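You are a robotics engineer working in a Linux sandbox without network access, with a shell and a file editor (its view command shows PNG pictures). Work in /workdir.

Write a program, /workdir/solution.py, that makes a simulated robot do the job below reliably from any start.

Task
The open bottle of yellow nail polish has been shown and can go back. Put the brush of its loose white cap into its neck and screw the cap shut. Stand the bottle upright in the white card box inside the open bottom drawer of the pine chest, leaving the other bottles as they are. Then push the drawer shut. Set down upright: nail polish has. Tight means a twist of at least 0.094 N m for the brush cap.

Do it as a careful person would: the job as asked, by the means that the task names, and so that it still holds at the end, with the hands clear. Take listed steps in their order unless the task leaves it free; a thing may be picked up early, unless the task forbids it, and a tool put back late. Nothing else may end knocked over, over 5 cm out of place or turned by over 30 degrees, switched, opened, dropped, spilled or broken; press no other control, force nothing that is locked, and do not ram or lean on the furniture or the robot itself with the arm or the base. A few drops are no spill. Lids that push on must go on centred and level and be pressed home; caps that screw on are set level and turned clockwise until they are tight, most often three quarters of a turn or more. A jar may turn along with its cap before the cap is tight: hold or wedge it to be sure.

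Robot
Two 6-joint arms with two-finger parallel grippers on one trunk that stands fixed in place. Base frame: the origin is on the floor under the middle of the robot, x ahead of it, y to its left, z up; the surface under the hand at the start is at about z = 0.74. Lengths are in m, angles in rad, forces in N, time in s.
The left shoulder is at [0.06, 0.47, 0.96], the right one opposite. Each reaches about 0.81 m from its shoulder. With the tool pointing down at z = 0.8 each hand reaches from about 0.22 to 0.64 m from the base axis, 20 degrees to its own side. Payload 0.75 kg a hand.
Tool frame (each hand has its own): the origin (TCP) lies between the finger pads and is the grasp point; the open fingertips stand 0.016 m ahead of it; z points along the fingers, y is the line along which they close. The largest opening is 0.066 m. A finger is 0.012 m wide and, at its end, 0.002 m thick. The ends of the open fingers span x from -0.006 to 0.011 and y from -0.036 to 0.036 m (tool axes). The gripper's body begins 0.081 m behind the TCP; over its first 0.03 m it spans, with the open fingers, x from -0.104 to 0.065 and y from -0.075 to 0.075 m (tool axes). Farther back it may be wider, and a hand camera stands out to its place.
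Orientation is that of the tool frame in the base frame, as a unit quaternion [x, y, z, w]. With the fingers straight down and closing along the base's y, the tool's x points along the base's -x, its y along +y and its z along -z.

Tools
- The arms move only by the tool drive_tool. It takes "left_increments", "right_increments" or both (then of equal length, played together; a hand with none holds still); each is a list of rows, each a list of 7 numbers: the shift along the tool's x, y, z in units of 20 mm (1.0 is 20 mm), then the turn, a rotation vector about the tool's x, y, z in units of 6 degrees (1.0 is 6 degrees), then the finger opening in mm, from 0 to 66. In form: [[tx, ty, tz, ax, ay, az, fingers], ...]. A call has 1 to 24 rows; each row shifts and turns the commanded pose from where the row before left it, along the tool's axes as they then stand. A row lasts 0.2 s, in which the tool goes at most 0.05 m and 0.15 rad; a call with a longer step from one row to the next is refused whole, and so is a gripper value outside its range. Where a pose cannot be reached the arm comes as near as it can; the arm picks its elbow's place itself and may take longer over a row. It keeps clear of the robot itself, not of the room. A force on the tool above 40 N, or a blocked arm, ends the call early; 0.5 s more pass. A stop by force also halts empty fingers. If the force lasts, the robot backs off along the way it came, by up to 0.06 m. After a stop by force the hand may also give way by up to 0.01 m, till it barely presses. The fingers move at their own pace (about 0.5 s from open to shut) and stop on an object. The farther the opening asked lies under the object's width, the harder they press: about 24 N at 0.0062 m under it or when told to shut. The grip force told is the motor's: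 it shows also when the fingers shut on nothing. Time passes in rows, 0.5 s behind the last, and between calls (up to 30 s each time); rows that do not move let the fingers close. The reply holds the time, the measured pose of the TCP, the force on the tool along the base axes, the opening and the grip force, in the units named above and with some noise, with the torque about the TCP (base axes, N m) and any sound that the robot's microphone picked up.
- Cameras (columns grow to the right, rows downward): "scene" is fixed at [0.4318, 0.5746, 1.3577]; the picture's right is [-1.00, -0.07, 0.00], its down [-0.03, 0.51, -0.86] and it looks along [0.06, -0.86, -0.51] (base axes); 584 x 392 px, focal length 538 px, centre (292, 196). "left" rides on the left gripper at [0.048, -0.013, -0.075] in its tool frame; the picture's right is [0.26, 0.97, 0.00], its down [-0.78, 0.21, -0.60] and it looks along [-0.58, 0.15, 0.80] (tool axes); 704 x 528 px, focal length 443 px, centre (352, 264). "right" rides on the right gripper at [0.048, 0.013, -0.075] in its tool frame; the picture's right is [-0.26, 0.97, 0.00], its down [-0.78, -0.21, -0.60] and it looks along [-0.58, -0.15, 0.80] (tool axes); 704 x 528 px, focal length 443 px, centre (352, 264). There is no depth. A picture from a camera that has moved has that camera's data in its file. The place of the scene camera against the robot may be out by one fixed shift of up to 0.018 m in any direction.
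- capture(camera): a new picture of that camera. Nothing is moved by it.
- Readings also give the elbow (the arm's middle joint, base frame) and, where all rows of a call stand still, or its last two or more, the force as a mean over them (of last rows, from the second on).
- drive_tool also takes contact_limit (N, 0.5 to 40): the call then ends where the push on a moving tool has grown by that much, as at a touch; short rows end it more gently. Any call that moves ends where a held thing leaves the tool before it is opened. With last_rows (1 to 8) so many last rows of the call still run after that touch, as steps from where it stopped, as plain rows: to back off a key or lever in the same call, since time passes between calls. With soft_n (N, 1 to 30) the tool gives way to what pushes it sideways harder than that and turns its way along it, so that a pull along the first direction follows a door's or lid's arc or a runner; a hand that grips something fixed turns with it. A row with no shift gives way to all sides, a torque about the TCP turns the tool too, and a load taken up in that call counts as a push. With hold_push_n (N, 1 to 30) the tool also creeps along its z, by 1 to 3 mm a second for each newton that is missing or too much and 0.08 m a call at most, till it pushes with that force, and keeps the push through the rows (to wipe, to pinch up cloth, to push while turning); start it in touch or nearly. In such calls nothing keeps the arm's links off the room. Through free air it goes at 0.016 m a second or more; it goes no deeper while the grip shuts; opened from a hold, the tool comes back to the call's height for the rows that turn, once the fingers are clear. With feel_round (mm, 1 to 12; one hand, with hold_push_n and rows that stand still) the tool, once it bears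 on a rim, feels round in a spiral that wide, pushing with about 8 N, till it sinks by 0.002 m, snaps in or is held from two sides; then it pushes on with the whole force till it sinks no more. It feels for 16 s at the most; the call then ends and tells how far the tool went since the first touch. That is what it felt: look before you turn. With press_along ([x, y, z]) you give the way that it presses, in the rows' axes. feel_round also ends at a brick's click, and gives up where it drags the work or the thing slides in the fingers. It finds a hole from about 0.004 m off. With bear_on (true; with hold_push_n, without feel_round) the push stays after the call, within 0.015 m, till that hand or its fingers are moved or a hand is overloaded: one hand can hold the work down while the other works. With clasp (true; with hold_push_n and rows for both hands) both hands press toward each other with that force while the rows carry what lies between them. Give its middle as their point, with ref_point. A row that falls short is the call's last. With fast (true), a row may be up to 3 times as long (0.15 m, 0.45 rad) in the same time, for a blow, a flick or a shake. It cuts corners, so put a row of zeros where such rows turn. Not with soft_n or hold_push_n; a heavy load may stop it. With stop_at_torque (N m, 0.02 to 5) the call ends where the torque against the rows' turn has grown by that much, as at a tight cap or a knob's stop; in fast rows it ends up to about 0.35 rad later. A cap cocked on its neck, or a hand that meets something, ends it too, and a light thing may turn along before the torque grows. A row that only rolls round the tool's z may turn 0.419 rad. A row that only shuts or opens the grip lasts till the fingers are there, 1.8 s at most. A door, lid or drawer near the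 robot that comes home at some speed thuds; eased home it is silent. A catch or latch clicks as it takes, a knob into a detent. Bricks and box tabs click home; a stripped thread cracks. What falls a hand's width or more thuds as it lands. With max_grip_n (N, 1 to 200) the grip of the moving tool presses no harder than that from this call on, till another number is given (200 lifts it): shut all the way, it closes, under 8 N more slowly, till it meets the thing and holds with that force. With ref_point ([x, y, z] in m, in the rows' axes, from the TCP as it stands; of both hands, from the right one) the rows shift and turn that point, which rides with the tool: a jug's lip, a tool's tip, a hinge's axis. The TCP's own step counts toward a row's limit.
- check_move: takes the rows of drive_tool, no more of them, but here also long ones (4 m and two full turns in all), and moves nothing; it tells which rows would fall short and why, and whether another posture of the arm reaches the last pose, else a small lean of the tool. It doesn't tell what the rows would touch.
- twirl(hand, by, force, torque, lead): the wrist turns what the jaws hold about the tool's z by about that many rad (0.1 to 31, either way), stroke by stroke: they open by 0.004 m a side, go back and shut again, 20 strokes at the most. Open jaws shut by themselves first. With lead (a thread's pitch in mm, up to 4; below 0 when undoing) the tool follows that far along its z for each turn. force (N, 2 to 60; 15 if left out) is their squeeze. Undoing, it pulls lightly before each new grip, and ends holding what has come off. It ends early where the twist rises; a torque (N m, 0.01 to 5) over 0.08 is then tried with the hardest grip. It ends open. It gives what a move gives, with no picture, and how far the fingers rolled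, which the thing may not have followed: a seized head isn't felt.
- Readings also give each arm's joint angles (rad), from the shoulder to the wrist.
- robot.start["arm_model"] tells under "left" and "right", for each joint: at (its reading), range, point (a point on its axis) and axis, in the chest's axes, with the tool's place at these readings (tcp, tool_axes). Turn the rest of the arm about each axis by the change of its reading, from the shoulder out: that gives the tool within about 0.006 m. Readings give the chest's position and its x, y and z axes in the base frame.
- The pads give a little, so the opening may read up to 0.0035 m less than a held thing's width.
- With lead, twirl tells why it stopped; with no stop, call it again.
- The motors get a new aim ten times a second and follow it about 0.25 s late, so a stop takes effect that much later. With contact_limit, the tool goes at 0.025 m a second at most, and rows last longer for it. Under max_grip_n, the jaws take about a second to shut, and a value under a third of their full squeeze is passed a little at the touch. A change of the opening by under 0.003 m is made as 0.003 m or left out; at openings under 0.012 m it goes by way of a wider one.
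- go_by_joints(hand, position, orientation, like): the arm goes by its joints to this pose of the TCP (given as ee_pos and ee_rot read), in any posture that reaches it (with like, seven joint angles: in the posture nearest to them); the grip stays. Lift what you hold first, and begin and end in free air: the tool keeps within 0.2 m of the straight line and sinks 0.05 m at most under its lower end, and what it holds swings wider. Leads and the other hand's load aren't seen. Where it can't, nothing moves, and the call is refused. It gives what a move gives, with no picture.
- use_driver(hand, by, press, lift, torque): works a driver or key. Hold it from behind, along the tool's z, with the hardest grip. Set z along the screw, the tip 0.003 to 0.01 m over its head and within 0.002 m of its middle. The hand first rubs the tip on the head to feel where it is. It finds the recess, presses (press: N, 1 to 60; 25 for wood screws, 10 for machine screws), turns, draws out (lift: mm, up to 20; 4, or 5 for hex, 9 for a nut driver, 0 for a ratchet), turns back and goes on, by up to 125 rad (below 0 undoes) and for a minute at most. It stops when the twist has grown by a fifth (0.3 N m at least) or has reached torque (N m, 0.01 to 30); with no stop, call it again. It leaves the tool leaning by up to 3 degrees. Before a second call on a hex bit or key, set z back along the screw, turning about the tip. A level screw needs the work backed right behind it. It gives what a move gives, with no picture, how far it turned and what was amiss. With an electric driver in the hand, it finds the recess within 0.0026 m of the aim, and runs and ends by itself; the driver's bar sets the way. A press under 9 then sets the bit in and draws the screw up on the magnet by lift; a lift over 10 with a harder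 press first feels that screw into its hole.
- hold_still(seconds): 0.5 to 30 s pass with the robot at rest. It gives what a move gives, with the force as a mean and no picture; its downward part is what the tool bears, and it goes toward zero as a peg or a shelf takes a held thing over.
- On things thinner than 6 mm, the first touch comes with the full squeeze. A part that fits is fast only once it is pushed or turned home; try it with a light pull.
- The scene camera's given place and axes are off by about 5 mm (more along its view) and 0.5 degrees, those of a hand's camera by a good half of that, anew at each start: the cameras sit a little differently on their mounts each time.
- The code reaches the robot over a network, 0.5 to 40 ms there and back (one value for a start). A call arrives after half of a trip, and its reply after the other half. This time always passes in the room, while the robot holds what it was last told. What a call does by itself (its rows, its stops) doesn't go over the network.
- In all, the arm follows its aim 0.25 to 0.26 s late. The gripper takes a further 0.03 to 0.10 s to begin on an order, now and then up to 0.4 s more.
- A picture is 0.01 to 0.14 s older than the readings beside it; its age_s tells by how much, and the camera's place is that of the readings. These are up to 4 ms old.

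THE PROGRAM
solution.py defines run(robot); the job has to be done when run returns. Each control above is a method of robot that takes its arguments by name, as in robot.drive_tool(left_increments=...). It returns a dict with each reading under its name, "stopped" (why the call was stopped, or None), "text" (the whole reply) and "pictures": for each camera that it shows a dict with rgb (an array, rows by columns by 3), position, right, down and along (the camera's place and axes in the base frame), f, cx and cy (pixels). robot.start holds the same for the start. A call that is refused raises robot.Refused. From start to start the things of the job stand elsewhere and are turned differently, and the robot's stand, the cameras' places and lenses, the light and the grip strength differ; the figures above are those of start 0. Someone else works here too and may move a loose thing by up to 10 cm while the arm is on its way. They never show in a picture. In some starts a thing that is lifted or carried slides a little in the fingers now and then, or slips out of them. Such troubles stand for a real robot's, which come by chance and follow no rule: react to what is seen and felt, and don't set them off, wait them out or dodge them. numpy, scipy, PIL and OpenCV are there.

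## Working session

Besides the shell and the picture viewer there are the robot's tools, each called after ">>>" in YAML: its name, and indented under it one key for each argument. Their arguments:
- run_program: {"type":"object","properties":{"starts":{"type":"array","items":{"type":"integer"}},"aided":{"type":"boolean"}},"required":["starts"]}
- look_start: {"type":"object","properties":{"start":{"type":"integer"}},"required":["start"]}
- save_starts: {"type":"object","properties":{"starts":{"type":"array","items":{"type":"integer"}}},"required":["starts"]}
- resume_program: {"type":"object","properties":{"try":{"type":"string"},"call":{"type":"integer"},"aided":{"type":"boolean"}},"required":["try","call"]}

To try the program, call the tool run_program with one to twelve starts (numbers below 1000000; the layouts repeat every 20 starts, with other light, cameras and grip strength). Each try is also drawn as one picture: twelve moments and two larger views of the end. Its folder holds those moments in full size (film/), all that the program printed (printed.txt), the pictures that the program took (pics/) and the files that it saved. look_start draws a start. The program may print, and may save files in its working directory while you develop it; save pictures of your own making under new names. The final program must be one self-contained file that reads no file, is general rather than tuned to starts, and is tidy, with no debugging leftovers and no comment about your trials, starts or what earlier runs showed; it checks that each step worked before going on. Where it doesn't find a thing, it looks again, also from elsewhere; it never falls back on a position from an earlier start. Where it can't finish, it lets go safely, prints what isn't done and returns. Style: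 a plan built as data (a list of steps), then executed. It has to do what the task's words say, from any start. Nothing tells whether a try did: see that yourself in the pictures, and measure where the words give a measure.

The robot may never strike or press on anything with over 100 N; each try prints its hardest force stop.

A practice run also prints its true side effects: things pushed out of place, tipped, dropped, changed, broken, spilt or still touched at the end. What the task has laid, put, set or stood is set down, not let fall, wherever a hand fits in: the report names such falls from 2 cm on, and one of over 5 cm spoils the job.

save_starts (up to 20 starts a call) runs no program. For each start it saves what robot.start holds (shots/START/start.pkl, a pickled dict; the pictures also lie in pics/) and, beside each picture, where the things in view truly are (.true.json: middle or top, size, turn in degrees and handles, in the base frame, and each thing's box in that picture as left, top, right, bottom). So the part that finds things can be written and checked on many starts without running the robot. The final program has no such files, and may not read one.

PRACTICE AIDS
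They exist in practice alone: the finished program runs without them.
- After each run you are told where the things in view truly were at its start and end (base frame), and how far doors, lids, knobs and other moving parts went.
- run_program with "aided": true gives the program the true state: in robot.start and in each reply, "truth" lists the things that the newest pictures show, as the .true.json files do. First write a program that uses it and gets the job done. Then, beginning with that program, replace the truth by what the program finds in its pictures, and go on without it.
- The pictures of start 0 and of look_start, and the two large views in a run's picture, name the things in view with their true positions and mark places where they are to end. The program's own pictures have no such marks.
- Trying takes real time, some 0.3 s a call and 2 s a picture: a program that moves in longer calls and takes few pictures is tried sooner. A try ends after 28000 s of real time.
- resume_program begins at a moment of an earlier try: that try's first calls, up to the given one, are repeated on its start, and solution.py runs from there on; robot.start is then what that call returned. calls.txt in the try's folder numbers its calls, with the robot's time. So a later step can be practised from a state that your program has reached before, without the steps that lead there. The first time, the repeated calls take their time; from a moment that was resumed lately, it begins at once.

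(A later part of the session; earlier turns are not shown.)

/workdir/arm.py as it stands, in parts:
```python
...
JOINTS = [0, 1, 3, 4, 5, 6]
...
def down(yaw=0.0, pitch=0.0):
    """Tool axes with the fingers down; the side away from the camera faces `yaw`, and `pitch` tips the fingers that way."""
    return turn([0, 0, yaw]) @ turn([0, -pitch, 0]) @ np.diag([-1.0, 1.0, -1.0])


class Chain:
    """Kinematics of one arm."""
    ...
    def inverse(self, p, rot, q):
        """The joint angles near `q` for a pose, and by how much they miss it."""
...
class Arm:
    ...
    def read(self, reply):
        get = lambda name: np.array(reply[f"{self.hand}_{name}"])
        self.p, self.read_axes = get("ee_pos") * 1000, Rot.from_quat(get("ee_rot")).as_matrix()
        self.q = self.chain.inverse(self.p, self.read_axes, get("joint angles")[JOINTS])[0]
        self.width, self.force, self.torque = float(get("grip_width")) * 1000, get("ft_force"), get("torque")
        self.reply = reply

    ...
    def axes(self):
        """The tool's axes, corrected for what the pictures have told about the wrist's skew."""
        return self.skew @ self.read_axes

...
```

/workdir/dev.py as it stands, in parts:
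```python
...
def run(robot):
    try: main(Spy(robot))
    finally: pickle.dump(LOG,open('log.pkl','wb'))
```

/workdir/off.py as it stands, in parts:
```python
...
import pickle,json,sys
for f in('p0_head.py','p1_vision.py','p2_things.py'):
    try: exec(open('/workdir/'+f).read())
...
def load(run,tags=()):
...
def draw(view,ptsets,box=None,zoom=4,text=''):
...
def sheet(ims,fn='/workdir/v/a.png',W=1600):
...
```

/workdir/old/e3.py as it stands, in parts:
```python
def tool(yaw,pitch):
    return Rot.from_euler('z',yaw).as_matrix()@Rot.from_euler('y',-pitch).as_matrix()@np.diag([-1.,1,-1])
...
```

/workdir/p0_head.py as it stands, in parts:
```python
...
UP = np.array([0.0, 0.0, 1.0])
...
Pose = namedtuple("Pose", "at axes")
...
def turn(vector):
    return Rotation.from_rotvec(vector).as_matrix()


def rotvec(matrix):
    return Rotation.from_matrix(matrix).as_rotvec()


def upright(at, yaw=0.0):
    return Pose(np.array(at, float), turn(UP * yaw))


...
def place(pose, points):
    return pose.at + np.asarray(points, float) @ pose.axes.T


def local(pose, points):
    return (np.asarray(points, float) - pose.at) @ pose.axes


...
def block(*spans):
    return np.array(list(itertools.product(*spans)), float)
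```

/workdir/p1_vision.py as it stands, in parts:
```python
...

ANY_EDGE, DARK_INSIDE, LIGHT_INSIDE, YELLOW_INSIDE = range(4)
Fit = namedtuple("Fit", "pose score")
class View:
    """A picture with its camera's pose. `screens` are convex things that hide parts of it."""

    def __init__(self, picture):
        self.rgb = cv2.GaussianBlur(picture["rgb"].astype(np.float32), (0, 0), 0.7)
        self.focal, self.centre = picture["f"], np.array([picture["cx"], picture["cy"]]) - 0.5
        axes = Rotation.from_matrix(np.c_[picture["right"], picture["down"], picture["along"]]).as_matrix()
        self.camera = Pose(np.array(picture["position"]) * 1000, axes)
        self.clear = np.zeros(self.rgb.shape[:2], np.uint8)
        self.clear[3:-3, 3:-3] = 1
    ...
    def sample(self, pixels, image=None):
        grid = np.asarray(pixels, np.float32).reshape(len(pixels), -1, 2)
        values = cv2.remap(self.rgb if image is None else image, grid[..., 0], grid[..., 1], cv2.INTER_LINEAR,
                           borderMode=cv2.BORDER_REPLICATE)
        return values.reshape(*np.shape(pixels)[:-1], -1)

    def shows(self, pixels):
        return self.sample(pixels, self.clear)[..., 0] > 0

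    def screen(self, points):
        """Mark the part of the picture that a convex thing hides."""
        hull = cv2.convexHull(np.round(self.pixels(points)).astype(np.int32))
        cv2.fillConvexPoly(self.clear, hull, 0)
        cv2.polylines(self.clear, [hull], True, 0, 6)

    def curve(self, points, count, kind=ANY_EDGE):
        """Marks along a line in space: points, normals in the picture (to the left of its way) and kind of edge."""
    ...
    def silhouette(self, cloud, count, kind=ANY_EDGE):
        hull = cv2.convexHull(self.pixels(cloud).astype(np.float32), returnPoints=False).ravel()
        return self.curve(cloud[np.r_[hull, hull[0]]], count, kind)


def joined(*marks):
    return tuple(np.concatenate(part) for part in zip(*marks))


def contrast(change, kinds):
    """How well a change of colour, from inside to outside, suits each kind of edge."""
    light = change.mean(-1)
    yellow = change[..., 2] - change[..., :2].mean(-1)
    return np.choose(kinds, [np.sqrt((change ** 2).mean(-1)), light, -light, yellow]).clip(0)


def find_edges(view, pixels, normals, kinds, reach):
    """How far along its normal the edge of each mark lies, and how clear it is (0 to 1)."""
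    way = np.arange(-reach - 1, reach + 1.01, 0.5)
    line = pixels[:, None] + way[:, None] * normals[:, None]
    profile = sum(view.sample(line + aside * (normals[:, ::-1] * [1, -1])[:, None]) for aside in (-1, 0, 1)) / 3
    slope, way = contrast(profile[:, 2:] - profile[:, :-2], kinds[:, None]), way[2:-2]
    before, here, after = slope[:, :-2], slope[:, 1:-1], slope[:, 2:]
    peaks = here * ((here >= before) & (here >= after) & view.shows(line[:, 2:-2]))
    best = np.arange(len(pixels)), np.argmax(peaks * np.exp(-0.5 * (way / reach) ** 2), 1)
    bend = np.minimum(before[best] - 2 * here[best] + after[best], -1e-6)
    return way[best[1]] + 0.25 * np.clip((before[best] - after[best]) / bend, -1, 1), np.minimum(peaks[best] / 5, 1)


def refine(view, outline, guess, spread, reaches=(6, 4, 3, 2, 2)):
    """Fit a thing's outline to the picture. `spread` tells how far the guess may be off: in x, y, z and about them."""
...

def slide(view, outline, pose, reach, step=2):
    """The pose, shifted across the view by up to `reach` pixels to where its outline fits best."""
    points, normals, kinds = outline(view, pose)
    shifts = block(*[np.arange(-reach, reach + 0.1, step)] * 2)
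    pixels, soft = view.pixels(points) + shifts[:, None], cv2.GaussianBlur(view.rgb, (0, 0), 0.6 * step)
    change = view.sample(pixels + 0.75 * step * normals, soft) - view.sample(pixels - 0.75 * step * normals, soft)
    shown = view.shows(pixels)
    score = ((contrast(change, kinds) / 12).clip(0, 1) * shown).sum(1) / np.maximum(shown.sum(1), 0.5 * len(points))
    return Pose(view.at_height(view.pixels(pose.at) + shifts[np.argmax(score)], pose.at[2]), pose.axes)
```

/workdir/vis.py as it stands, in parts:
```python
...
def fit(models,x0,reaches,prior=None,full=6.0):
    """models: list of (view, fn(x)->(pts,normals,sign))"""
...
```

```bash
cd /workdir && python - <<'EOF'
import re
s=open('p1_vision.py').read()
s=s.replace('''ANY_EDGE, DARK_INSIDE, LIGHT_INSIDE, YELLOW_INSIDE = range(4)''','''ANY_EDGE, DARK_INSIDE, LIGHT_INSIDE, YELLOW_INSIDE, PINE_INSIDE = range(5)''')
s=s.replace('''    """A picture with its camera's pose. `screens` are convex things that hide parts of it."""''','''    """A picture with its camera's pose."""''')
s=s.replace('''    return np.choose(kinds, [np.sqrt((change ** 2).mean(-1)), light, -light, yellow]).clip(0)''','''    pine = change[..., 2] - change[..., 0]
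    return np.choose(kinds, [np.sqrt((change ** 2).mean(-1)), light, -light, yellow, pine]).clip(0)''')
i=s.index('def slide(')
s=s[:i]+'''def search(view, outline, poses, reach, step=2):
    """The one of these poses whose outline fits best, once it is shifted across the view by up to `reach` pixels."""
    shifts, soft = block(*[np.arange(-reach, reach + 0.1, step)] * 2), cv2.GaussianBlur(view.rgb, (0, 0), 0.6 * step)
    fits = []
    for pose in poses:
        points, normals, kinds = outline(view, pose)
        pixels = view.pixels(points) + shifts[:, None]
        change = view.sample(pixels + 0.75 * step * normals, soft) - view.sample(pixels - 0.75 * step * normals, soft)
        shown, strength = view.shows(pixels), contrast(change, kinds)
        score = (strength / (strength + 10) * shown).sum(1) / np.maximum(shown.sum(1), 0.5 * len(points))
        shift = shifts[np.argmax(score)] * local(view.camera, points)[:, 2].mean() / view.focal
        fits.append(Fit(Pose(pose.at + view.camera.axes[:, :2] @ shift, pose.axes), score.max()))
    return best(fits).pose


def best(fits):
    return max(fits, key=lambda fit: fit.score, default=Fit(None, 0.0))
'''
s=s.replace("best = np.arange(len(pixels)), np.argmax","top = np.arange(len(pixels)), np.argmax").replace("[best]","[top]").replace("best[1]","top[1]")
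open('p1_vision.py','w').write(s)
EOF
cat > c2.py <<'EOF'
from off import *
from scipy.optimize import least_squares
# front pose: middle of the top edge of its outer face; x into the chest
def slab(d): return block([0,d[0]],[-d[1],d[1]],[-d[2],0])
def front_out(d): return lambda v,p:v.silhouette(place(p,slab(d)),160,PINE_INSIDE)
def rim(a,b): return np.array([[-a,-b,0],[-a,b,0],[a,b,0],[a,-b,0],[-a,-b,0.]])
def box_out(d): return lambda v,p:joined(v.curve(place(p,rim(d[0],d[1])),100,LIGHT_INSIDE),v.curve(place(p,rim(d[0]-d[2],d[1]-d[2]))[::-1],100,LIGHT_INSIDE))
D=[20,160,140];Bx=[31,98,1.5]
ims=[]
for run in('018_start4','018_start2'):
  s=int(run.split('start')[1]);T=json.load(open(f'shots/{s}/pics/000_scene.true.json'))['things'];k=np.array([o for o in T if o['name']=='bottom drawer'][0]['handles'][0])*1000
  for v in load(run,['D1','F1','B1','B2']):
    p=search(v,front_out(D),[upright([x,y,920],a) for x in np.arange(400,540,20) for y in np.arange(-340,-150,30) for a in(-.07,0,.07)],16,4)
    f=refine(v,front_out(D),p,[20,20,10,.04,.04,.1],(16,12,8,6,4,3,2));print(v.tag,f.pose.at-k,np.degrees(rotvec(f.pose.axes)),f.score)
    P=[v.pixels(front_out(D)(v,f.pose)[0])]
    if v.tag[0]=='B':
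        v.screen(place(f.pose,slab(D)))
        p=search(v,box_out(Bx),[Pose(place(f.pose,[x,y,-84]),f.pose.axes@turn(UP*a)) for x in(55,75) for y in np.arange(-60,61,20) for a in np.arange(-.15,.16,.03)],20,2)
        g=refine(v,box_out(Bx),p,[20,20,10,.03,.03,.1],(4,3,3,2,2));print('   box',local(f.pose,g.pose.at),np.degrees(rotvec(f.pose.axes.T@g.pose.axes)),g.score)
        P.append(v.pixels(box_out(Bx)(v,g.pose)[0]))
    ims.append(draw(v,P,box=[0,0,704,528],zoom=0.75))
sheet(ims)
EOF
time python c2.py
```

```text
D1.4 [21.24  7.74 48.54] [-0.6   0.64 -0.13] 0.9348209500312805
B1.6 [19.69 36.6  38.79] [-1.62  1.06  0.18] 0.8512658140713111
   box [ 62.58  12.66 -80.69] [ 4.51  0.32 -2.93] 0.762060546875
B2.7 [16.94 41.29 33.88] [-2.42  2.38  0.51] 0.7883789539337158
   box [ 66.22 -16.58 -74.15] [ 0.59 -0.22 -3.16] 0.4749331681624703
F1.9 [18.85 37.92 54.52] [-0.    1.01 -0.16] 1.0
D1.4 [34.9  30.99 40.95] [-1.84 -3.08 -0.45] 0.8610060691833497
B1.6 [29.64 19.2  45.22] [-0.09  0.35 -0.55] 0.7764042019844055
   box [ 65.65  32.37 -93.8 ] [ 0.59 -0.47 -2.55] 0.6943680572509766
B2.7 [24.8  31.97 43.03] [-1.82  0.29 -0.32] 0.8023393804376776
   box [ 64.34  -0.13 -84.63] [ 0.25 -0.2  -3.65] 0.6843587767403081
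F1.9 [40.6  32.09 48.66] [ 0.34  1.05 -0.23] 0.9759036144578314
real	0m7.711s
user	0m7.628s
sys	0m0.153s
```

View /workdir/v/a.png

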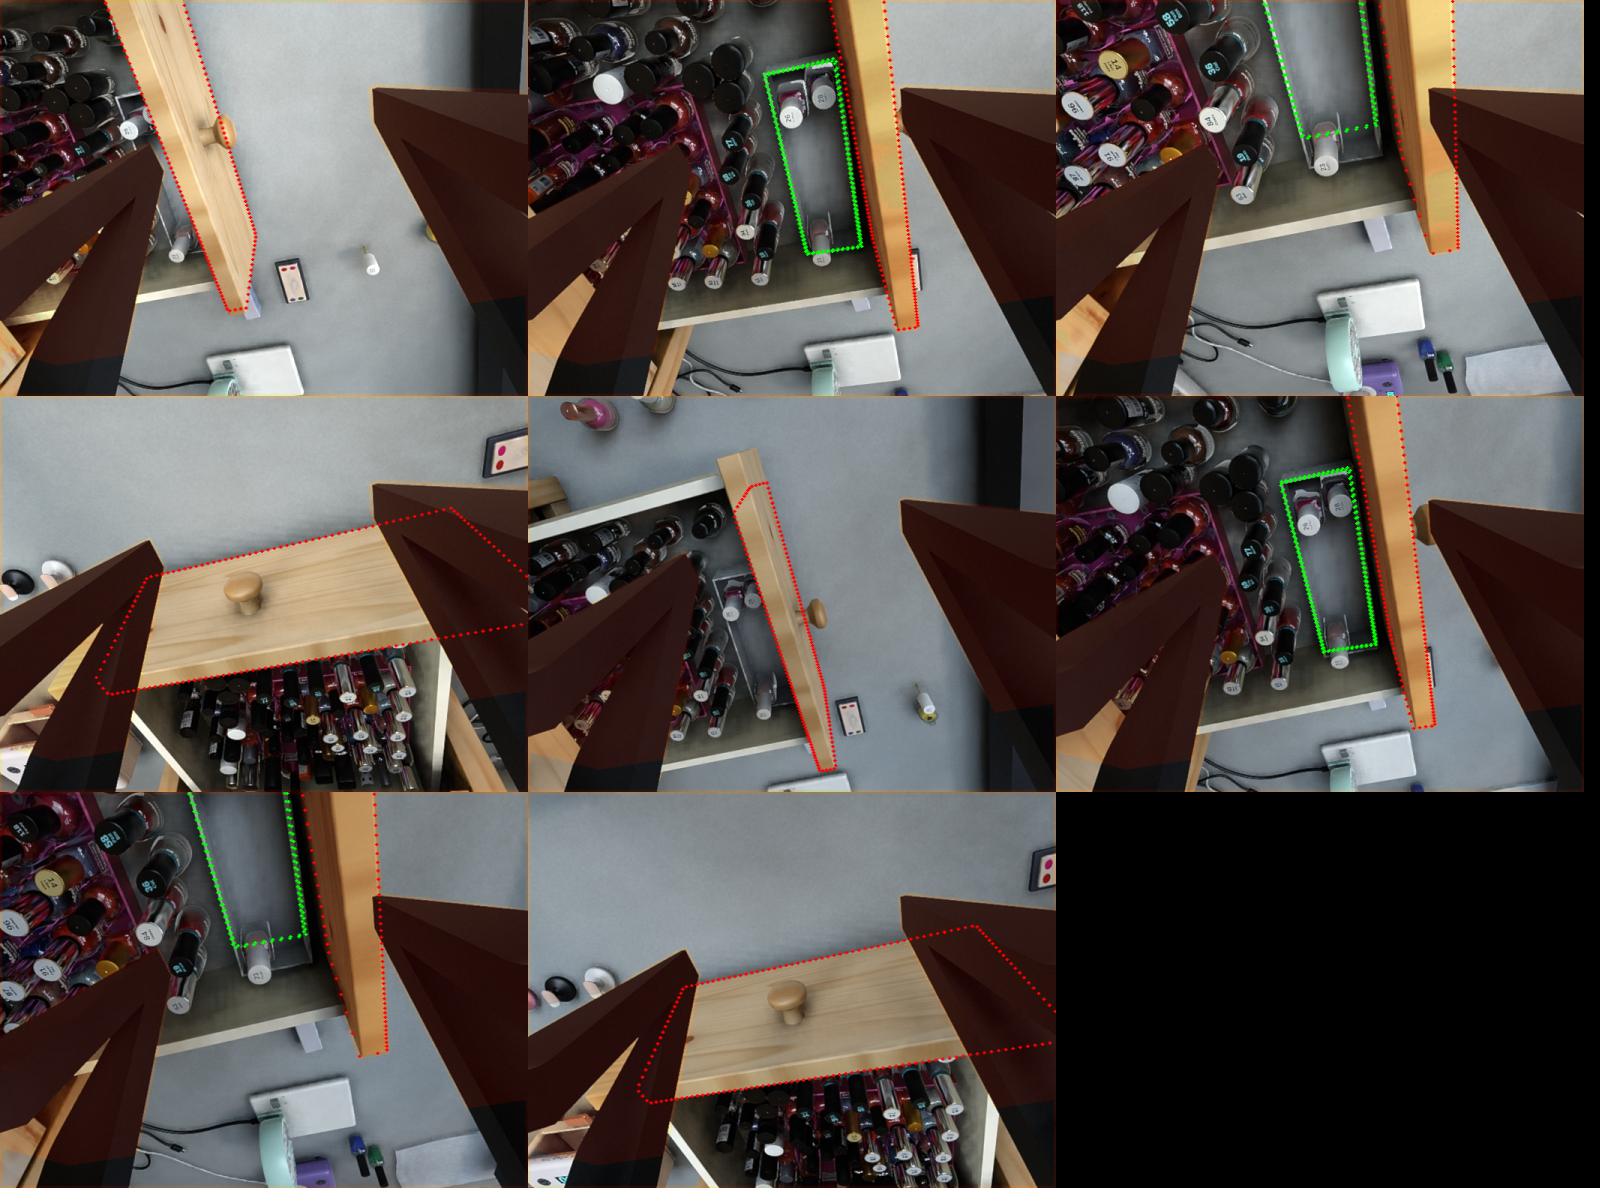

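```bash
cd /workdir && cat > c3.py <<'EOF'
from off import *
from scipy.optimize import least_squares
def slab(d): return block([0,d[0]],[-d[1],d[1]],[-d[2],0])
def front_out(d): return lambda v,p:v.silhouette(place(p,slab(d)),160,PINE_INSIDE)
def rim(a,b): return np.array([[-a,-b,0],[-a,b,0],[a,b,0],[a,-b,0],[-a,-b,0.]])
def box_out(d): return lambda v,p:joined(v.curve(place(p,rim(d[0],d[1])),100,LIGHT_INSIDE),v.curve(place(p,rim(d[0]-d[2],d[1]-d[2]))[::-1],100,LIGHT_INSIDE))
def idx(v,cloud,count,h=None):
    if h is None: h=cv2.convexHull(v.pixels(cloud).astype(np.float32),returnPoints=False).ravel();h=np.r_[h,h[0]]
    st=np.diff(v.pixels(cloud[h]),axis=0);L=np.linalg.norm(st,axis=1)+1e-9;al=(np.arange(count)+.5)/count*L.sum();i=np.searchsorted(np.cumsum(L),al);t=1+(al-np.cumsum(L)[i])/L[i]
    return h[i],h[i+1],t[:,None],st[i][:,::-1]*[1,-1]/L[i,None]
runs=['018_start4','018_start0','018_start10','018_start2'];V=[]
for r,run in enumerate(runs):
  s=int(run.split('start')[1]);T=json.load(open(f'shots/{s}/pics/000_scene.true.json'))['things'];k=np.array([o for o in T if o['name']=='bottom drawer'][0]['handles'][0])*1000
  for v in load(run,['T1','D1','D2','F1','B1','B2','B3']): v.r=r;v.k=k;v.c0=v.camera;V.append(v)
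# shared: thick, half, height, x0, top z, box a,b,wall, box yaw ; per run: rot(3), shift(3); per view small 6
S=np.array([20,185,140,22,916,31,98,1.5,-.05,0]);X=np.r_[S,np.zeros(6*4),np.zeros(6*len(V))]
def cam(x,k):
    v=V[k];a=x[10+6*v.r:16+6*v.r]+x[34+6*k:40+6*k];R=turn(a[3:]);return Pose(v.tool.at+a[:3]+R@(v.c0.at-v.tool.at),R@v.c0.axes)
def clouds(x,v):
    f=place(upright([v.k[0]+x[3],v.k[1]+x[9],x[4]]),slab(x));b=upright([v.k[0]+80.5,v.k[1]+46,836],x[8])
    return f,place(b,rim(x[5],x[6])),place(b,rim(x[5]-x[7],x[6]-x[7]))[::-1]
for it,reach in enumerate((40,30,25,20,15,10,8,6,4,4,3,3,2,2)):
    T=[];sc=max(.5,reach/4)
    for k,v in enumerate(V):
        v.camera=cam(X,k);t=[];C=clouds(X,v);keepc=v.clear.copy()
        for m,c in enumerate(C):
            if m and(v.tag[0]!='B' or reach>10): t.append(None);continue
            i,j,f,n=idx(v,c,100,np.arange(5) if m else None);u=v.pixels(c[i]*(1-f)+c[j]*f);o,w=find_edges(v,u,n,np.full(100,LIGHT_INSIDE if m else PINE_INSIDE),reach);t.append((i,j,f,n,u+o[:,None]*n,w*v.shows(u)))
            if m==0: v.screen(c)
        v.clear=keepc;T.append(t)
    def res(x):
        r=[(x[:10]-S)/[3,20,20,10,10,.3,.3,1,.02,1],(x[10:34].reshape(-1,6)/[6,6,6,.05,.05,.08]).ravel(),(x[34:].reshape(-1,6)/[1,1,1,.004,.004,.004]).ravel()*2]
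        for k,v in enumerate(V):
            v.camera=cam(x,k)
            for c,t in zip(clouds(x,v),T[k]):
                if t: i,j,f,n,u,w=t;e=((v.pixels(c[i]*(1-f)+c[j]*f)-u)*n).sum(1);r.append(np.sign(e)*np.sqrt(np.log1p((e/sc)**2))*w*.5)
        return np.concatenate(r)
    X=least_squares(res,X,x_scale='jac',max_nfev=5).x;print(reach,X[:10],np.mean(res(X)**2))
print(X[10:34].reshape(-1,6)*[1,1,1,57,57,57])
for k,v in enumerate(V[:14]): print(v.tag,X[34+6*k:40+6*k]*[1,1,1,57,57,57])
ims=[]
for k,v in enumerate(V):
    v.camera=cam(X,k);C=clouds(X,v)
    if v.r in(0,3): ims.append(draw(v,[v.pixels(v.silhouette(C[0],160)[0]),v.pixels(v.curve(C[1],100)[0])],box=[0,0,704,528],zoom=0.56))
sheet(ims)
EOF
time python c3.py
```

```text
40 [ 16.76 170.15 144.97  25.   924.96  31.    98.     1.5   -0.05  -0.01] 0.01652968001278032
30 [ 16.91 169.63 146.58  24.55 924.17  31.    98.     1.5   -0.05   0.03] 0.020795305786758915
25 [ 17.11 169.85 147.42  24.16 923.58  31.    98.     1.5   -0.05   0.04] 0.02111988632676596
20 [ 17.22 169.93 147.82  23.96 923.28  31.    98.     1.5   -0.05   0.05] 0.019325830212410446
15 [ 17.23 169.96 148.1   23.9  923.15  31.    98.     1.5   -0.05   0.05] 0.019242423878199306
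10 [ 17.46 170.02 147.87  22.2  924.64  30.7   98.3    2.37  -0.05  -0.15] 0.0381184727266145
8 [ 17.52 170.1  147.82  22.06 924.81  30.61  98.4    2.31  -0.05  -0.12] 0.04616611684684424
6 [ 17.47 169.93 147.75  21.9  925.05  30.45  98.45   2.23  -0.05  -0.04] 0.05548657410326169
4 [ 17.39 170.01 147.72  21.76 925.43  30.31  98.54   2.15  -0.05   0.01] 0.0687020891370784
4 [ 17.37 170.01 147.76  21.75 925.38  30.28  98.55   2.16  -0.05  -0.01] 0.06387138313347131
3 [ 17.29 170.07 147.81  21.71 925.55  30.22  98.57   2.13  -0.05  -0.03] 0.06099866172370118
3 [ 17.29 170.07 147.82  21.71 925.54  30.21  98.57   2.12  -0.05   0.  ] 0.06012667653997281
2 [ 17.25 170.14 147.78  21.68 925.69  30.19  98.58   2.09  -0.05  -0.03] 0.06919801838254078
2 [ 17.25 170.14 147.78  21.68 925.69  30.2   98.58   2.09  -0.05  -0.03] 0.069033936003847
[[-2.94 -0.27  1.36  0.2  -0.75  0.11]
 [-2.25 -2.61  1.24 -0.78  1.27  1.74]
 [-2.21 -0.7   1.39  0.14 -0.66  0.1 ]
 [-2.16 -5.71  2.9   0.28  2.89  0.55]]
T1.1 [-0.21  0.   -0.07  0.01  0.07 -0.02]
D1.4 [ 0.26  0.02  0.24  0.06  0.02 -0.07]
D2.5 [-0.27 -0.   -0.14 -0.04  0.09  0.07]
B1.6 [ 0.12 -0.08  0.07  0.03 -0.1  -0.01]
B2.7 [ 0.21  0.38  0.23  0.09 -0.04 -0.04]
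B3.8 [-0.14 -0.33 -0.27 -0.08 -0.05  0.  ]
F1.9 [-0.    0.   -0.05 -0.06 -0.    0.07]
T1.1 [ 0.4  -0.    0.21 -0.02 -0.13  0.02]
D1.4 [-0.6   0.02 -0.04  0.1   0.31 -0.2 ]
D2.5 [ 0.31 -0.16  0.27 -0.13 -0.11  0.08]
B1.6 [-0.46  0.7   0.24  0.24  0.17 -0.08]
B2.7 [-0.01 -0.37 -0.18 -0.06  0.    0.04]
B3.8 [-0.27 -0.2  -0.53 -0.04 -0.04  0.02]
F1.9 [ 0.61 -0.    0.04 -0.1  -0.19  0.1 ]
real	0m43.647s
user	0m57.519s
sys	0m0.415s
```

View /workdir/v/a.png

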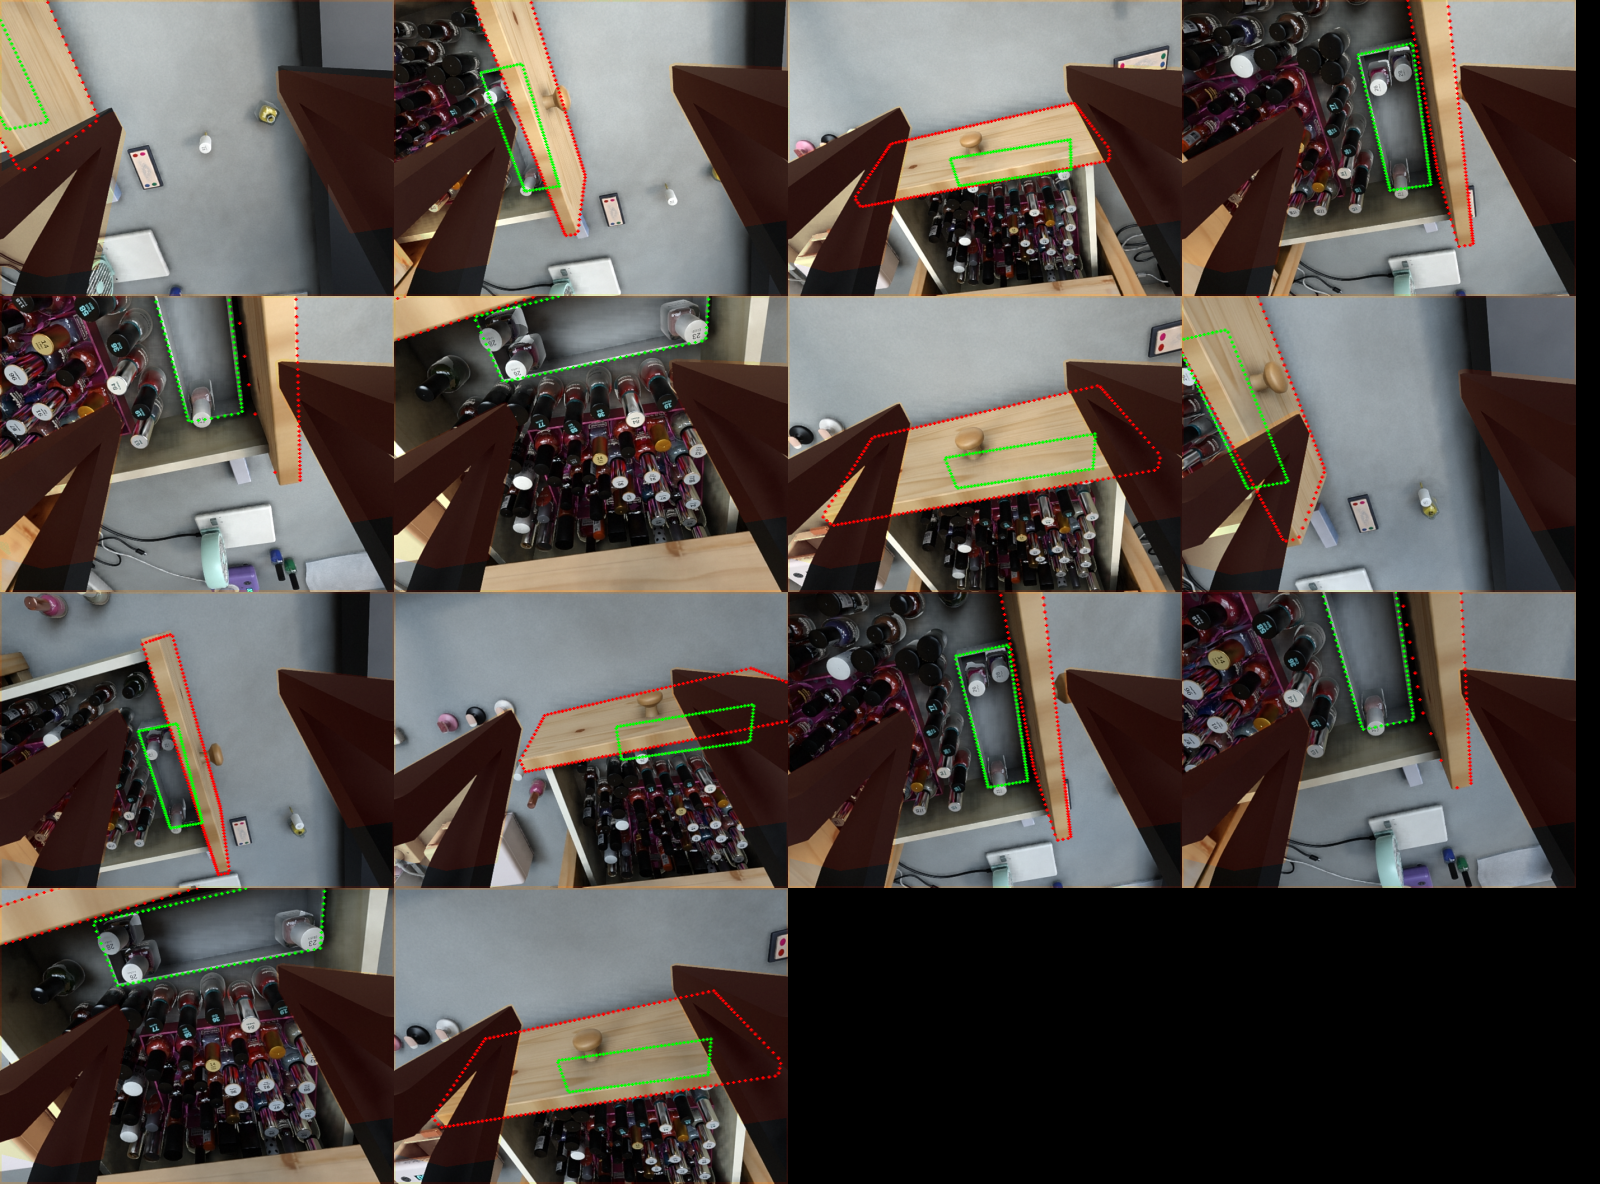

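```bash
cd /workdir && python -c "
from off import *
ims=[]
for s in (0,3,5,8):
    S=pickle.load(open(f'shots/{s}/start.pkl','rb'));v=View(S['pictures']['scene']);v.raw=S['pictures']['scene']['rgb']
    t=Pose(np.array(S['left_ee_pos'])*1000,Rotation.from_quat(S['left_ee_rot']).as_matrix())
    P=v.pixels(place(t,[[0,0,0],[0,0,16],[48,-13,-75]]));Q=v.pixels(place(t,block([-104,65],[-75,75],[-81])))
    c=P[0].astype(int);ims.append(draw(v,[P,Q],box=[c[0]-110,max(c[1]-170,0),c[0]+90,c[1]+20],zoom=4))
sheet(ims)
"
```

```text
(no output)
```

View /workdir/v/a.png

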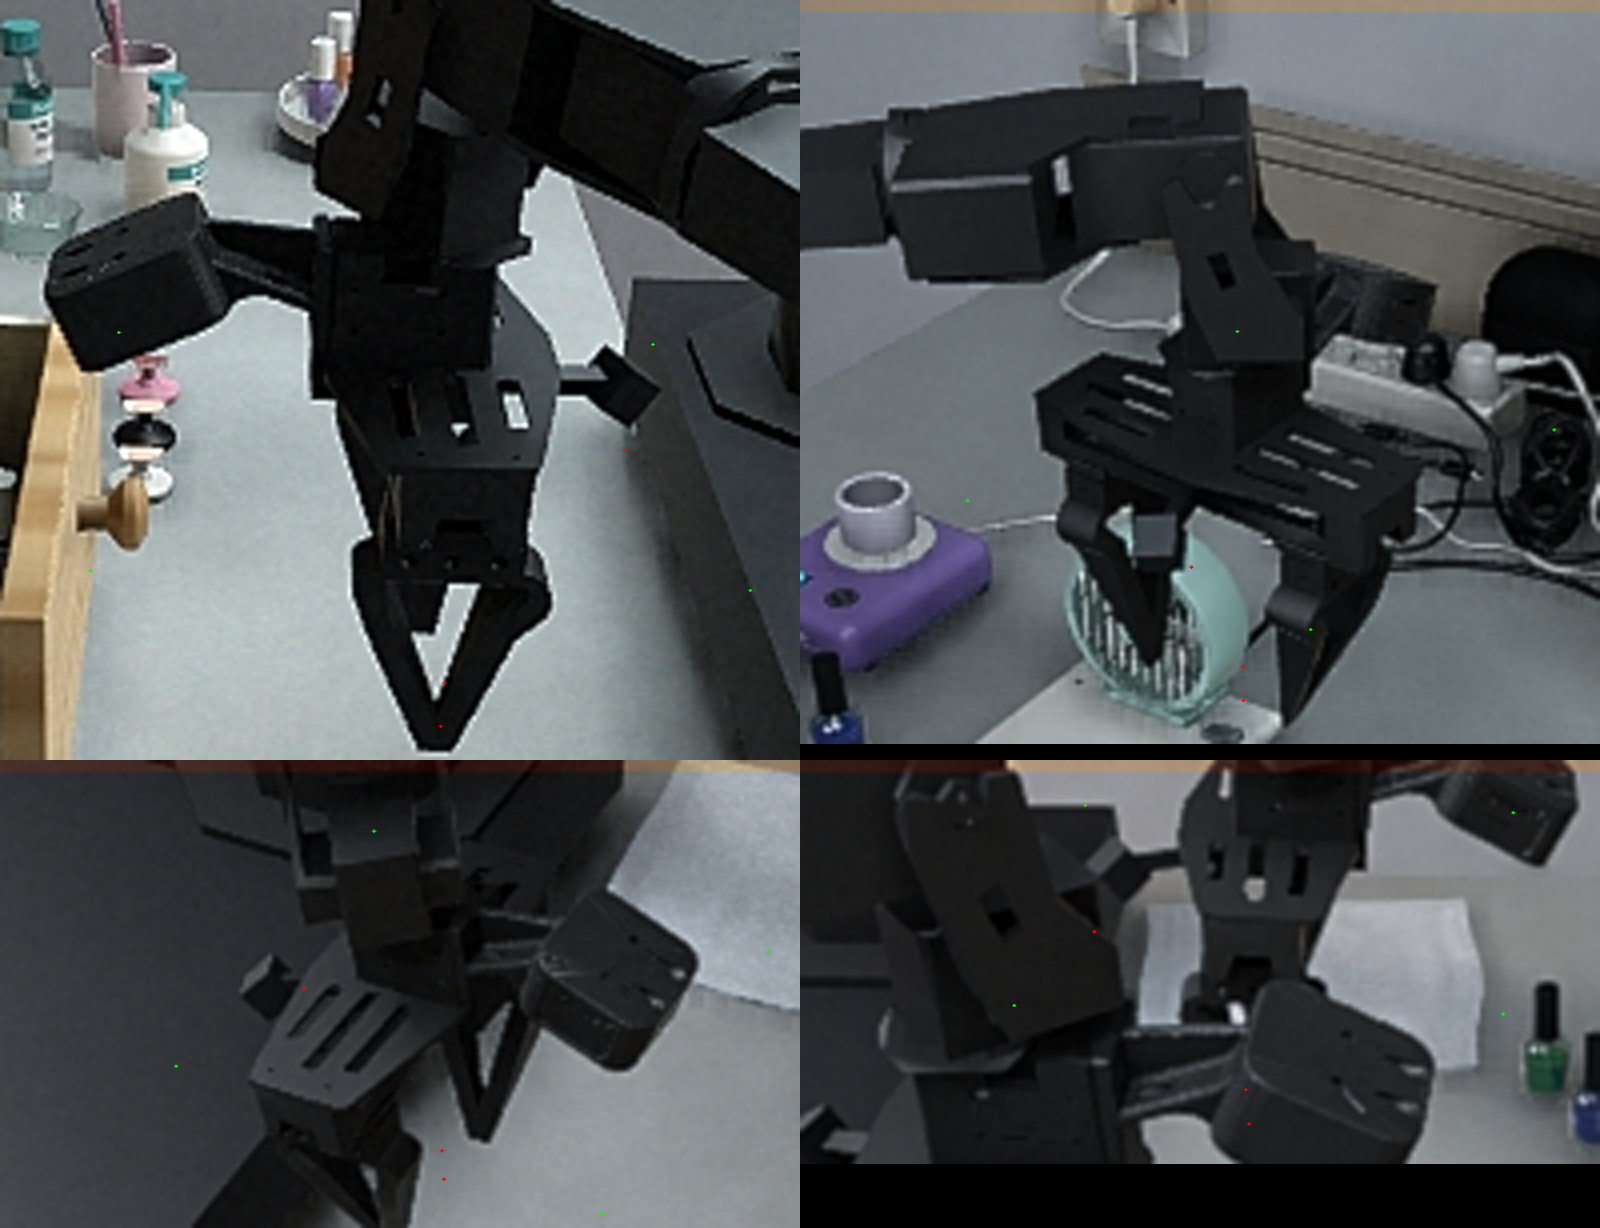

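```bash
cd /workdir && nproc && grep -E "^cw" runs/017_start7/printed.txt | cut -c1-260; python -c "
from off import *
Rot=Rotation
src=open('arm.py').read();exec(src[src.index('class Chain'):src.index('class Arm')]);JOINTS=[0,1,3,4,5,6]
for s in range(20):
    S=pickle.load(open(f'shots/{s}/start.pkl','rb'));print(s,S['left_ee_pos'],np.round(S['left_ee_rot'],2),S['right_ee_pos'],np.round(S['right_ee_rot'],2),S['left_grip_width'],S['pictures']['right']['f'],S['pictures']['right']['rgb'].shape,S['pictures']['scene']['position'])
C=Chain(S,'right');print(C.low,C.high,C.points)
for pitch in(0.8,1.0,1.2,1.4,1.57):
  for y in(-150,-350):
    q=np.array([.6,.3,1.5,0,.5,0]);o=[]
    for x in(370,450,550,650,730):
        q,m=C.inverse(np.array([x,y,850.]),down(0,pitch),q);o.append((q.round(2).tolist(),round(m,1)))
    print(pitch,y,o[0],o[2],o[4])
"
```

```text
2
cw 139.0 20 clock: 326.6 | stops so far: 1, the hardest at 40 N p[298.8   0.2 939.4] F[6.5, 10.4, 4.1] T[-0.4, 0.11, 0.25] w0.0167 g20.9 q6 -1.965 [([0.301, -0.003, 0.909], 89.0, 0), ([0.301, -0.003, 0.922], -132.0, 0)]
cw 138.0 21 clock: 328.1 | stops so far: 1, the hardest at 40 N p[298.8   0.4 939.1] F[6.4, 11.3, 4.9] T[-0.36, 0.15, 0.24] w0.0167 g20.8 q6 -1.925 [([0.301, -0.003, 0.908], 89.0, 0), ([0.301, -0.003, 0.922], -133.0, 0)]
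cw 135.0 16 clock: 329.6 | stops so far: 1, the hardest at 40 N p[298.8   0.5 938.9] F[6.0, 11.5, 5.5] T[-0.33, 0.22, 0.24] w0.0167 g20.8 q6 -1.852 [([0.301, -0.003, 0.908], 88.0, 0), ([0.3, -0.003, 0.921], -137.0, 0)]
cw 133.0 27 clock: 331.1 | stops so far: 1, the hardest at 40 N p[299.    0.2 938.5] F[-0.2, -0.9, 0.9] T[-0.11, -0.09, 0.3] w0.0167 g21.6 q6 -1.758 [([0.3, -0.003, 0.908], 87.0, 0), ([0.3, -0.003, 0.921], -140.0, 0)]
cw 133.0 17 clock: 332.6 | stops so far: 1, the hardest at 40 N p[300.3   0.  938.5] F[3.5, 7.0, 4.1] T[-0.44, 0.04, 0.21] w0.0163 g20.5 q6 -1.625 [([0.3, -0.003, 0.908], 87.0, 0), ([0.3, -0.003, 0.921], -140.0, 0)]
cw 133.0 12 clock: 334.4 | stops so far: 1, the hardest at 40 N p[301.3  -0.9 938.1] F[0.9, -0.4, 1.3] T[-0.2, 0.12, 0.15] w0.0161 g21.1 q6 -1.457 [([0.301, -0.002, 0.908], 87.0, 1), ([0.301, -0.002, 0.921], -140.0, 1)]
cw 133.0 17 clock: 335.9 | stops so far: 1, the hardest at 40 N p[301.4  -0.8 937.9] F[4.3, 8.1, 5.8] T[-0.41, 0.16, 0.2] w0.0161 g20.7 q6 -1.445 [([0.301, -0.002, 0.908], 87.0, 1), ([0.301, -0.002, 0.921], -140.0, 1)]
cw 133.0 21 clock: 337.4 | stops so far: 1, the hardest at 40 N p[301.7  -1.  937.6] F[5.4, 9.2, 5.7] T[-0.44, 0.18, 0.26] w0.016 g21.0 q6 -1.405 [([0.301, -0.002, 0.907], 87.0, 1), ([0.301, -0.002, 0.92], -140.0, 0)]
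cw 133.0 19 clock: 338.9 | stops so far: 1, the hardest at 40 N p[302.2  -1.4 937.4] F[6.2, 10.3, 6.1] T[-0.4, 0.21, 0.22] w0.0158 g20.9 q6 -1.335 [([0.301, -0.002, 0.907], 87.0, 1), ([0.301, -0.002, 0.92], -140.0, 1)]
cw 132.0 22 clock: 340.4 | stops so far: 1, the hardest at 40 N p[302.7  -1.7 936.9] F[7.4, 12.1, 6.6] T[-0.38, 0.21, 0.27] w0.0154 g21.3 q6 -1.236 [([0.302, -0.001, 0.906], 87.0, 1), ([0.301, -0.001, 0.919], -141.0, 1)]
cw 133.0 16 clock: 341.9 | stops so far: 1, the hardest at 40 N p[303.   -2.  936.7] F[4.8, 9.3, 6.7] T[-0.42, 0.17, 0.23] w0.0148 g20.8 q6 -1.103 [([0.302, -0.001, 0.906], 84.0, 1), ([0.302, 0.0, 0.919], -143.0, 1)]
cw 133.0 16 clock: 343.7 | stops so far: 1, the hardest at 40 N p[303.5  -2.8 936.7] F[2.2, 1.2, 3.9] T[-0.25, 0.14, 0.24] w0.0141 g20.6 q6 -0.939 [([0.303, 0.0, 0.906], 84.0, 2), ([0.303, 0.001, 0.919], -143.0, 2)]
0 [0.3535, 0.0222, 0.9835] [ 0.    1.    0.01 -0.  ] [0.3259, -0.262, 1.0559] [-0.  1. -0. -0.] 0.066 443.2 (528, 704, 3) [0.43 0.57 1.36]
1 [0.3475, 0.0686, 0.9851] [ 0.  1.  0. -0.] [0.321, -0.2689, 1.0953] [ 0.  1. -0. -0.] 0.066 443.2 (528, 704, 3) [ 0.7  -0.47  1.63]
2 [0.2744, 0.0938, 1.0617] [ 0.    1.    0.01 -0.  ] [0.3062, -0.1782, 1.0832] [ 0.  1. -0. -0.] 0.0661 443.2 (528, 704, 3) [0.52 0.43 1.58]
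3 [0.3519, 0.0375, 0.9836] [ 0.    1.    0.01 -0.  ] [0.3367, -0.2482, 1.0931] [ 0.  1. -0. -0.] 0.0661 443.2 (528, 704, 3) [-0.21 -0.38  1.46]
4 [0.3534, 0.0201, 0.984] [ 0.    1.    0.01 -0.  ] [0.3602, -0.3345, 1.0977] [-0.  1. -0. -0.] 0.0661 443.2 (528, 704, 3) [ 0.28 -0.84  1.44]
5 [0.3488, 0.0608, 0.9846] [ 0.    1.    0.01 -0.  ] [0.386, -0.2604, 1.0119] [-0.  1. -0. -0.] 0.0659 443.2 (528, 704, 3) [ 0.66 -0.49  1.59]
6 [0.3517, 0.0423, 0.9844] [ 0.    1.    0.01 -0.  ] [0.4025, -0.3226, 1.0656] [ 0.  1. -0. -0.] 0.0661 443.2 (528, 704, 3) [0.73 0.31 1.5 ]
7 [0.3521, 0.0371, 0.984] [ 0.    1.    0.01 -0.  ] [0.3861, -0.2969, 1.059] [-0.  1. -0. -0.] 0.0659 443.2 (528, 704, 3) [ 0.39 -0.8   1.41]
8 [0.3535, 0.0161, 1.0038] [ 0.    1.    0.01 -0.  ] [0.325, -0.2639, 1.0569] [ 0.  1. -0. -0.] 0.066 443.2 (528, 704, 3) [ 0.48 -0.72  1.47]
9 [0.2905, 0.0045, 1.0573] [ 0.    1.    0.01 -0.  ] [0.4019, -0.3943, 1.078] [-0.  1. -0. -0.] 0.066 443.2 (528, 704, 3) [0.73 0.41 1.46]
10 [0.2898, 0.0182, 1.0463] [ 0.    1.    0.01 -0.  ] [0.4525, -0.3566, 1.0212] [-0.  1. -0. -0.] 0.0661 443.2 (528, 704, 3) [0.55 0.35 1.54]
11 [0.2893, 0.0212, 1.0366] [ 0.    1.    0.01 -0.  ] [0.4776, -0.3641, 1.009] [-0.  1. -0. -0.] 0.0661 443.2 (528, 704, 3) [0.51 0.34 1.59]
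12 [0.2896, 0.0174, 1.0352] [ 0.    1.    0.01 -0.  ] [0.3921, -0.324, 1.0314] [-0.  1. -0. -0.] 0.066 443.2 (528, 704, 3) [0.53 0.48 1.41]
13 [0.2904, 0.0047, 1.0503] [ 0.    1.    0.01 -0.  ] [0.4212, -0.3951, 1.0865] [-0.  1. -0. -0.] 0.066 443.2 (528, 704, 3) [-0.1  -0.36  1.57]
14 [0.3524, 0.0346, 0.9835] [ 0.    1.    0.01 -0.  ] [0.4411, -0.3499, 1.0351] [-0.  1. -0. -0.] 0.066 443.2 (528, 704, 3) [0.49 0.57 1.4 ]
15 [0.3493, 0.0579, 0.9848] [ 0.    1.    0.01 -0.  ] [0.3982, -0.3627, 1.1019] [-0.  1. -0. -0.] 0.0659 443.2 (528, 704, 3) [0.52 0.6  1.82]
16 [0.3484, 0.0615, 1.0336] [ 0.  1.  0. -0.] [0.3475, -0.2332, 1.0642] [ 0.  1. -0. -0.] 0.0659 443.2 (528, 704, 3) [ 0.4  -0.78  1.35]
17 [0.3502, 0.0501, 0.9841] [ 0.    1.    0.01 -0.  ] [0.3763, -0.3681, 1.0981] [-0.  1. -0. -0.] 0.0659 443.2 (528, 704, 3) [ 0.7  -0.54  1.59]
18 [0.3542, -0.0024, 0.9828] [ 0.    1.    0.01 -0.  ] [0.427, -0.3809, 1.0178] [-0.  1. -0. -0.] 0.0659 443.2 (528, 704, 3) [0.45 0.83 1.57]
19 [0.353, 0.0258, 0.9836] [ 0.    1.    0.01 -0.  ] [0.347, -0.346, 1.0901] [ 0.  1. -0. -0.] 0.066 443.2 (528, 704, 3) [ 0.59 -0.7   1.54]
[-3.05 -1.82  0.03 -3.05 -1.83 -3.05] [3.05 1.22 3.11 3.05 2.2  3.05] [[  60.1 -470.   911.8]
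 [  60.1 -470.   959.9]
 [  73.9 -464.1 1265.4]
 [ 256.9 -385.1 1281.7]
 [ 348.4 -345.6 1289.9]
 [ 347.7 -345.9 1185.1]]
0.8 -150 ([1.09, 0.38, 2.06, -1.26, 0.73, 2.1], np.float64(0.0)) ([0.75, 0.64, 1.55, -1.08, 0.58, 1.57], np.float64(0.0)) ([0.55, 1.11, 0.46, -0.51, 0.83, 0.75], np.float64(92.7))
0.8 -350 ([0.62, 0.04, 2.64, -2.03, 0.49, 2.55], np.float64(0.0)) ([0.33, 0.39, 2.03, -1.78, 0.24, 2.02], np.float64(0.0)) ([0.22, 0.86, 1.13, -0.42, 0.4, 0.55], np.float64(0.0))
1.0 -150 ([1.15, 0.44, 2.11, -1.54, 0.88, 2.41], np.float64(0.0)) ([0.78, 0.66, 1.64, -1.57, 0.63, 2.06], np.float64(0.0)) ([0.57, 1.19, 0.57, -0.85, 0.64, 1.07], np.float64(0.0))
1.0 -350 ([0.7, 0.16, 2.71, -2.29, 0.8, 2.9], np.float64(0.0)) ([0.36, 0.43, 2.13, -2.46, 0.48, 2.71], np.float64(0.0)) ([0.23, 0.83, 1.3, -1.46, 0.2, 1.58], np.float64(0.0))
1.2 -150 ([1.2, 0.53, 2.13, -1.72, 1.07, 2.62], np.float64(0.0)) ([0.81, 0.72, 1.7, -1.91, 0.8, 2.4], np.float64(0.0)) ([0.58, 1.16, 0.77, -1.43, 0.55, 1.64], np.float64(0.0))
1.2 -350 ([0.77, 0.34, 2.75, -2.36, 1.16, 3.05], np.float64(9.7)) ([0.38, 0.51, 2.19, -2.64, 0.79, 2.92], np.float64(0.0)) ([0.24, 0.86, 1.4, -2.48, 0.37, 2.6], np.float64(0.0))
1.4 -150 ([1.23, 0.65, 2.11, -1.83, 1.29, 2.77], np.float64(0.0)) ([0.83, 0.8, 1.71, -2.11, 1.01, 2.6], np.float64(0.0)) ([0.59, 1.2, 0.82, -1.92, 0.63, 2.11], np.float64(0.0))
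1.4 -350 ([0.82, 0.57, 2.73, -2.34, 1.51, 3.05], np.float64(40.3)) ([0.39, 0.62, 2.2, -2.71, 1.11, 3.01], np.float64(0.0)) ([0.25, 0.92, 1.43, -2.73, 0.64, 2.84], np.float64(0.0))
1.57 -150 ([1.24, 0.76, 2.08, -1.89, 1.47, 2.86], np.float64(0.0)) ([0.83, 0.89, 1.68, -2.22, 1.2, 2.7], np.float64(0.0)) ([0.6, 1.22, 0.8, -2.18, 0.76, 2.33], np.float64(34.2))
1.57 -350 ([0.83, 0.75, 2.68, -2.29, 1.76, 3.05], np.float64(60.7)) ([0.39, 0.74, 2.18, -2.74, 1.36, 3.05], np.float64(0.0)) ([0.25, 1.0, 1.41, -2.81, 0.86, 2.92], np.float64(0.0))
```

```bash
cd /workdir && python -c "
from off import *
Rot=Rotation
src=open('arm.py').read();exec(src[src.index('class Chain'):src.index('class Arm')]);JOINTS=[0,1,3,4,5,6]
S=pickle.load(open('shots/0/start.pkl','rb'));C=Chain(S,'right')
for z in(770,790,860,900,950,1000,1050,1100):
    o=[]
    for r in range(540,640,10):
        q,m=C.inverse(np.array([60+r*.5,-470+r*.866,z]),down(1.0),[1,.5,1.2,0,1.4,0]);o.append('%d:%.2f/%.2f'%(r,q[1],q[2]) if m<.3 else '-')
    print(z,*o)
"; grep -n "settle" runs/01[57]_start7/printed.txt | head -20
```

```text
770 540:0.89/1.14 550:0.93/1.06 560:0.97/0.98 570:1.02/0.89 580:1.07/0.78 590:1.13/0.65 600:1.22/0.47 - - -
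790 540:0.86/1.13 550:0.90/1.06 560:0.94/0.97 570:0.98/0.88 580:1.04/0.77 590:1.10/0.64 600:1.20/0.46 - - -
860 540:0.76/1.07 550:0.80/0.99 560:0.85/0.90 570:0.90/0.80 580:0.97/0.68 590:1.05/0.51 - - - -
900 540:0.72/1.00 550:0.77/0.91 560:0.82/0.81 570:0.89/0.70 580:0.97/0.55 - - - - -
950 540:0.71/0.86 550:0.76/0.76 560:0.83/0.64 570:0.93/0.46 - - - - - -
1000 540:0.74/0.64 550:0.83/0.47 - - - - - - - -
1050 - - - - - - - - - -
1100 - - - - - - - - - -
runs/015_start7/printed.txt:3:  settle 9 True [ 0.34 -0.23  0.61] [ -4   4 -39   3 -18  11  -5   6  -5   9  -5   5]
runs/015_start7/printed.txt:5:  settle 2 True [ 0.22 -0.21  0.09] [ -3   4 -39   3 -18  11  -5   6  -6   9  -5   5]
runs/015_start7/printed.txt:18:  settle 7 True [0.27 0.24 0.83] [ -3   3 -41   3 -10   3  -4   6  -6   5  -8   5]
runs/015_start7/printed.txt:20:  settle 4 True [-0.18  0.39 -0.21] [ -2   3 -41   3 -10   3  -4   6  -6   2  -8   5]
runs/017_start7/printed.txt:4:  settle 1 True [-0.1 -0.9 -2. ] [ -3   3 -41   2 -12   3  -4   6  -6   2  -8   5]
runs/017_start7/printed.txt:7:  settle 2 True [-0.2 -0.3  0.5] [ -4   5 -28   5 -13  11  -3   6  -7   3  -5   5]
runs/017_start7/printed.txt:9:  settle 1 True [ 0.48 -0.3   0.78] [ -3   3 -28   0 -13  11  -1   4  -7   1  -5   5]
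runs/017_start7/printed.txt:11:  settle 1 True [-0.12 -0.1   0.45] [ -3   3 -28  -3 -13  11  -1   2  -6   2  -5   5]
runs/017_start7/printed.txt:13:  settle 2 True [-0.03 -0.8   0.08] [ -3   2 -28  -5 -13  11  -1  -1  -7   2  -5   5]
runs/017_start7/printed.txt:15:  settle 2 True [-0.5   0.   -0.18] [ -3   2 -28  -5 -12  11  -4  -1  -7   1  -5   5]
```

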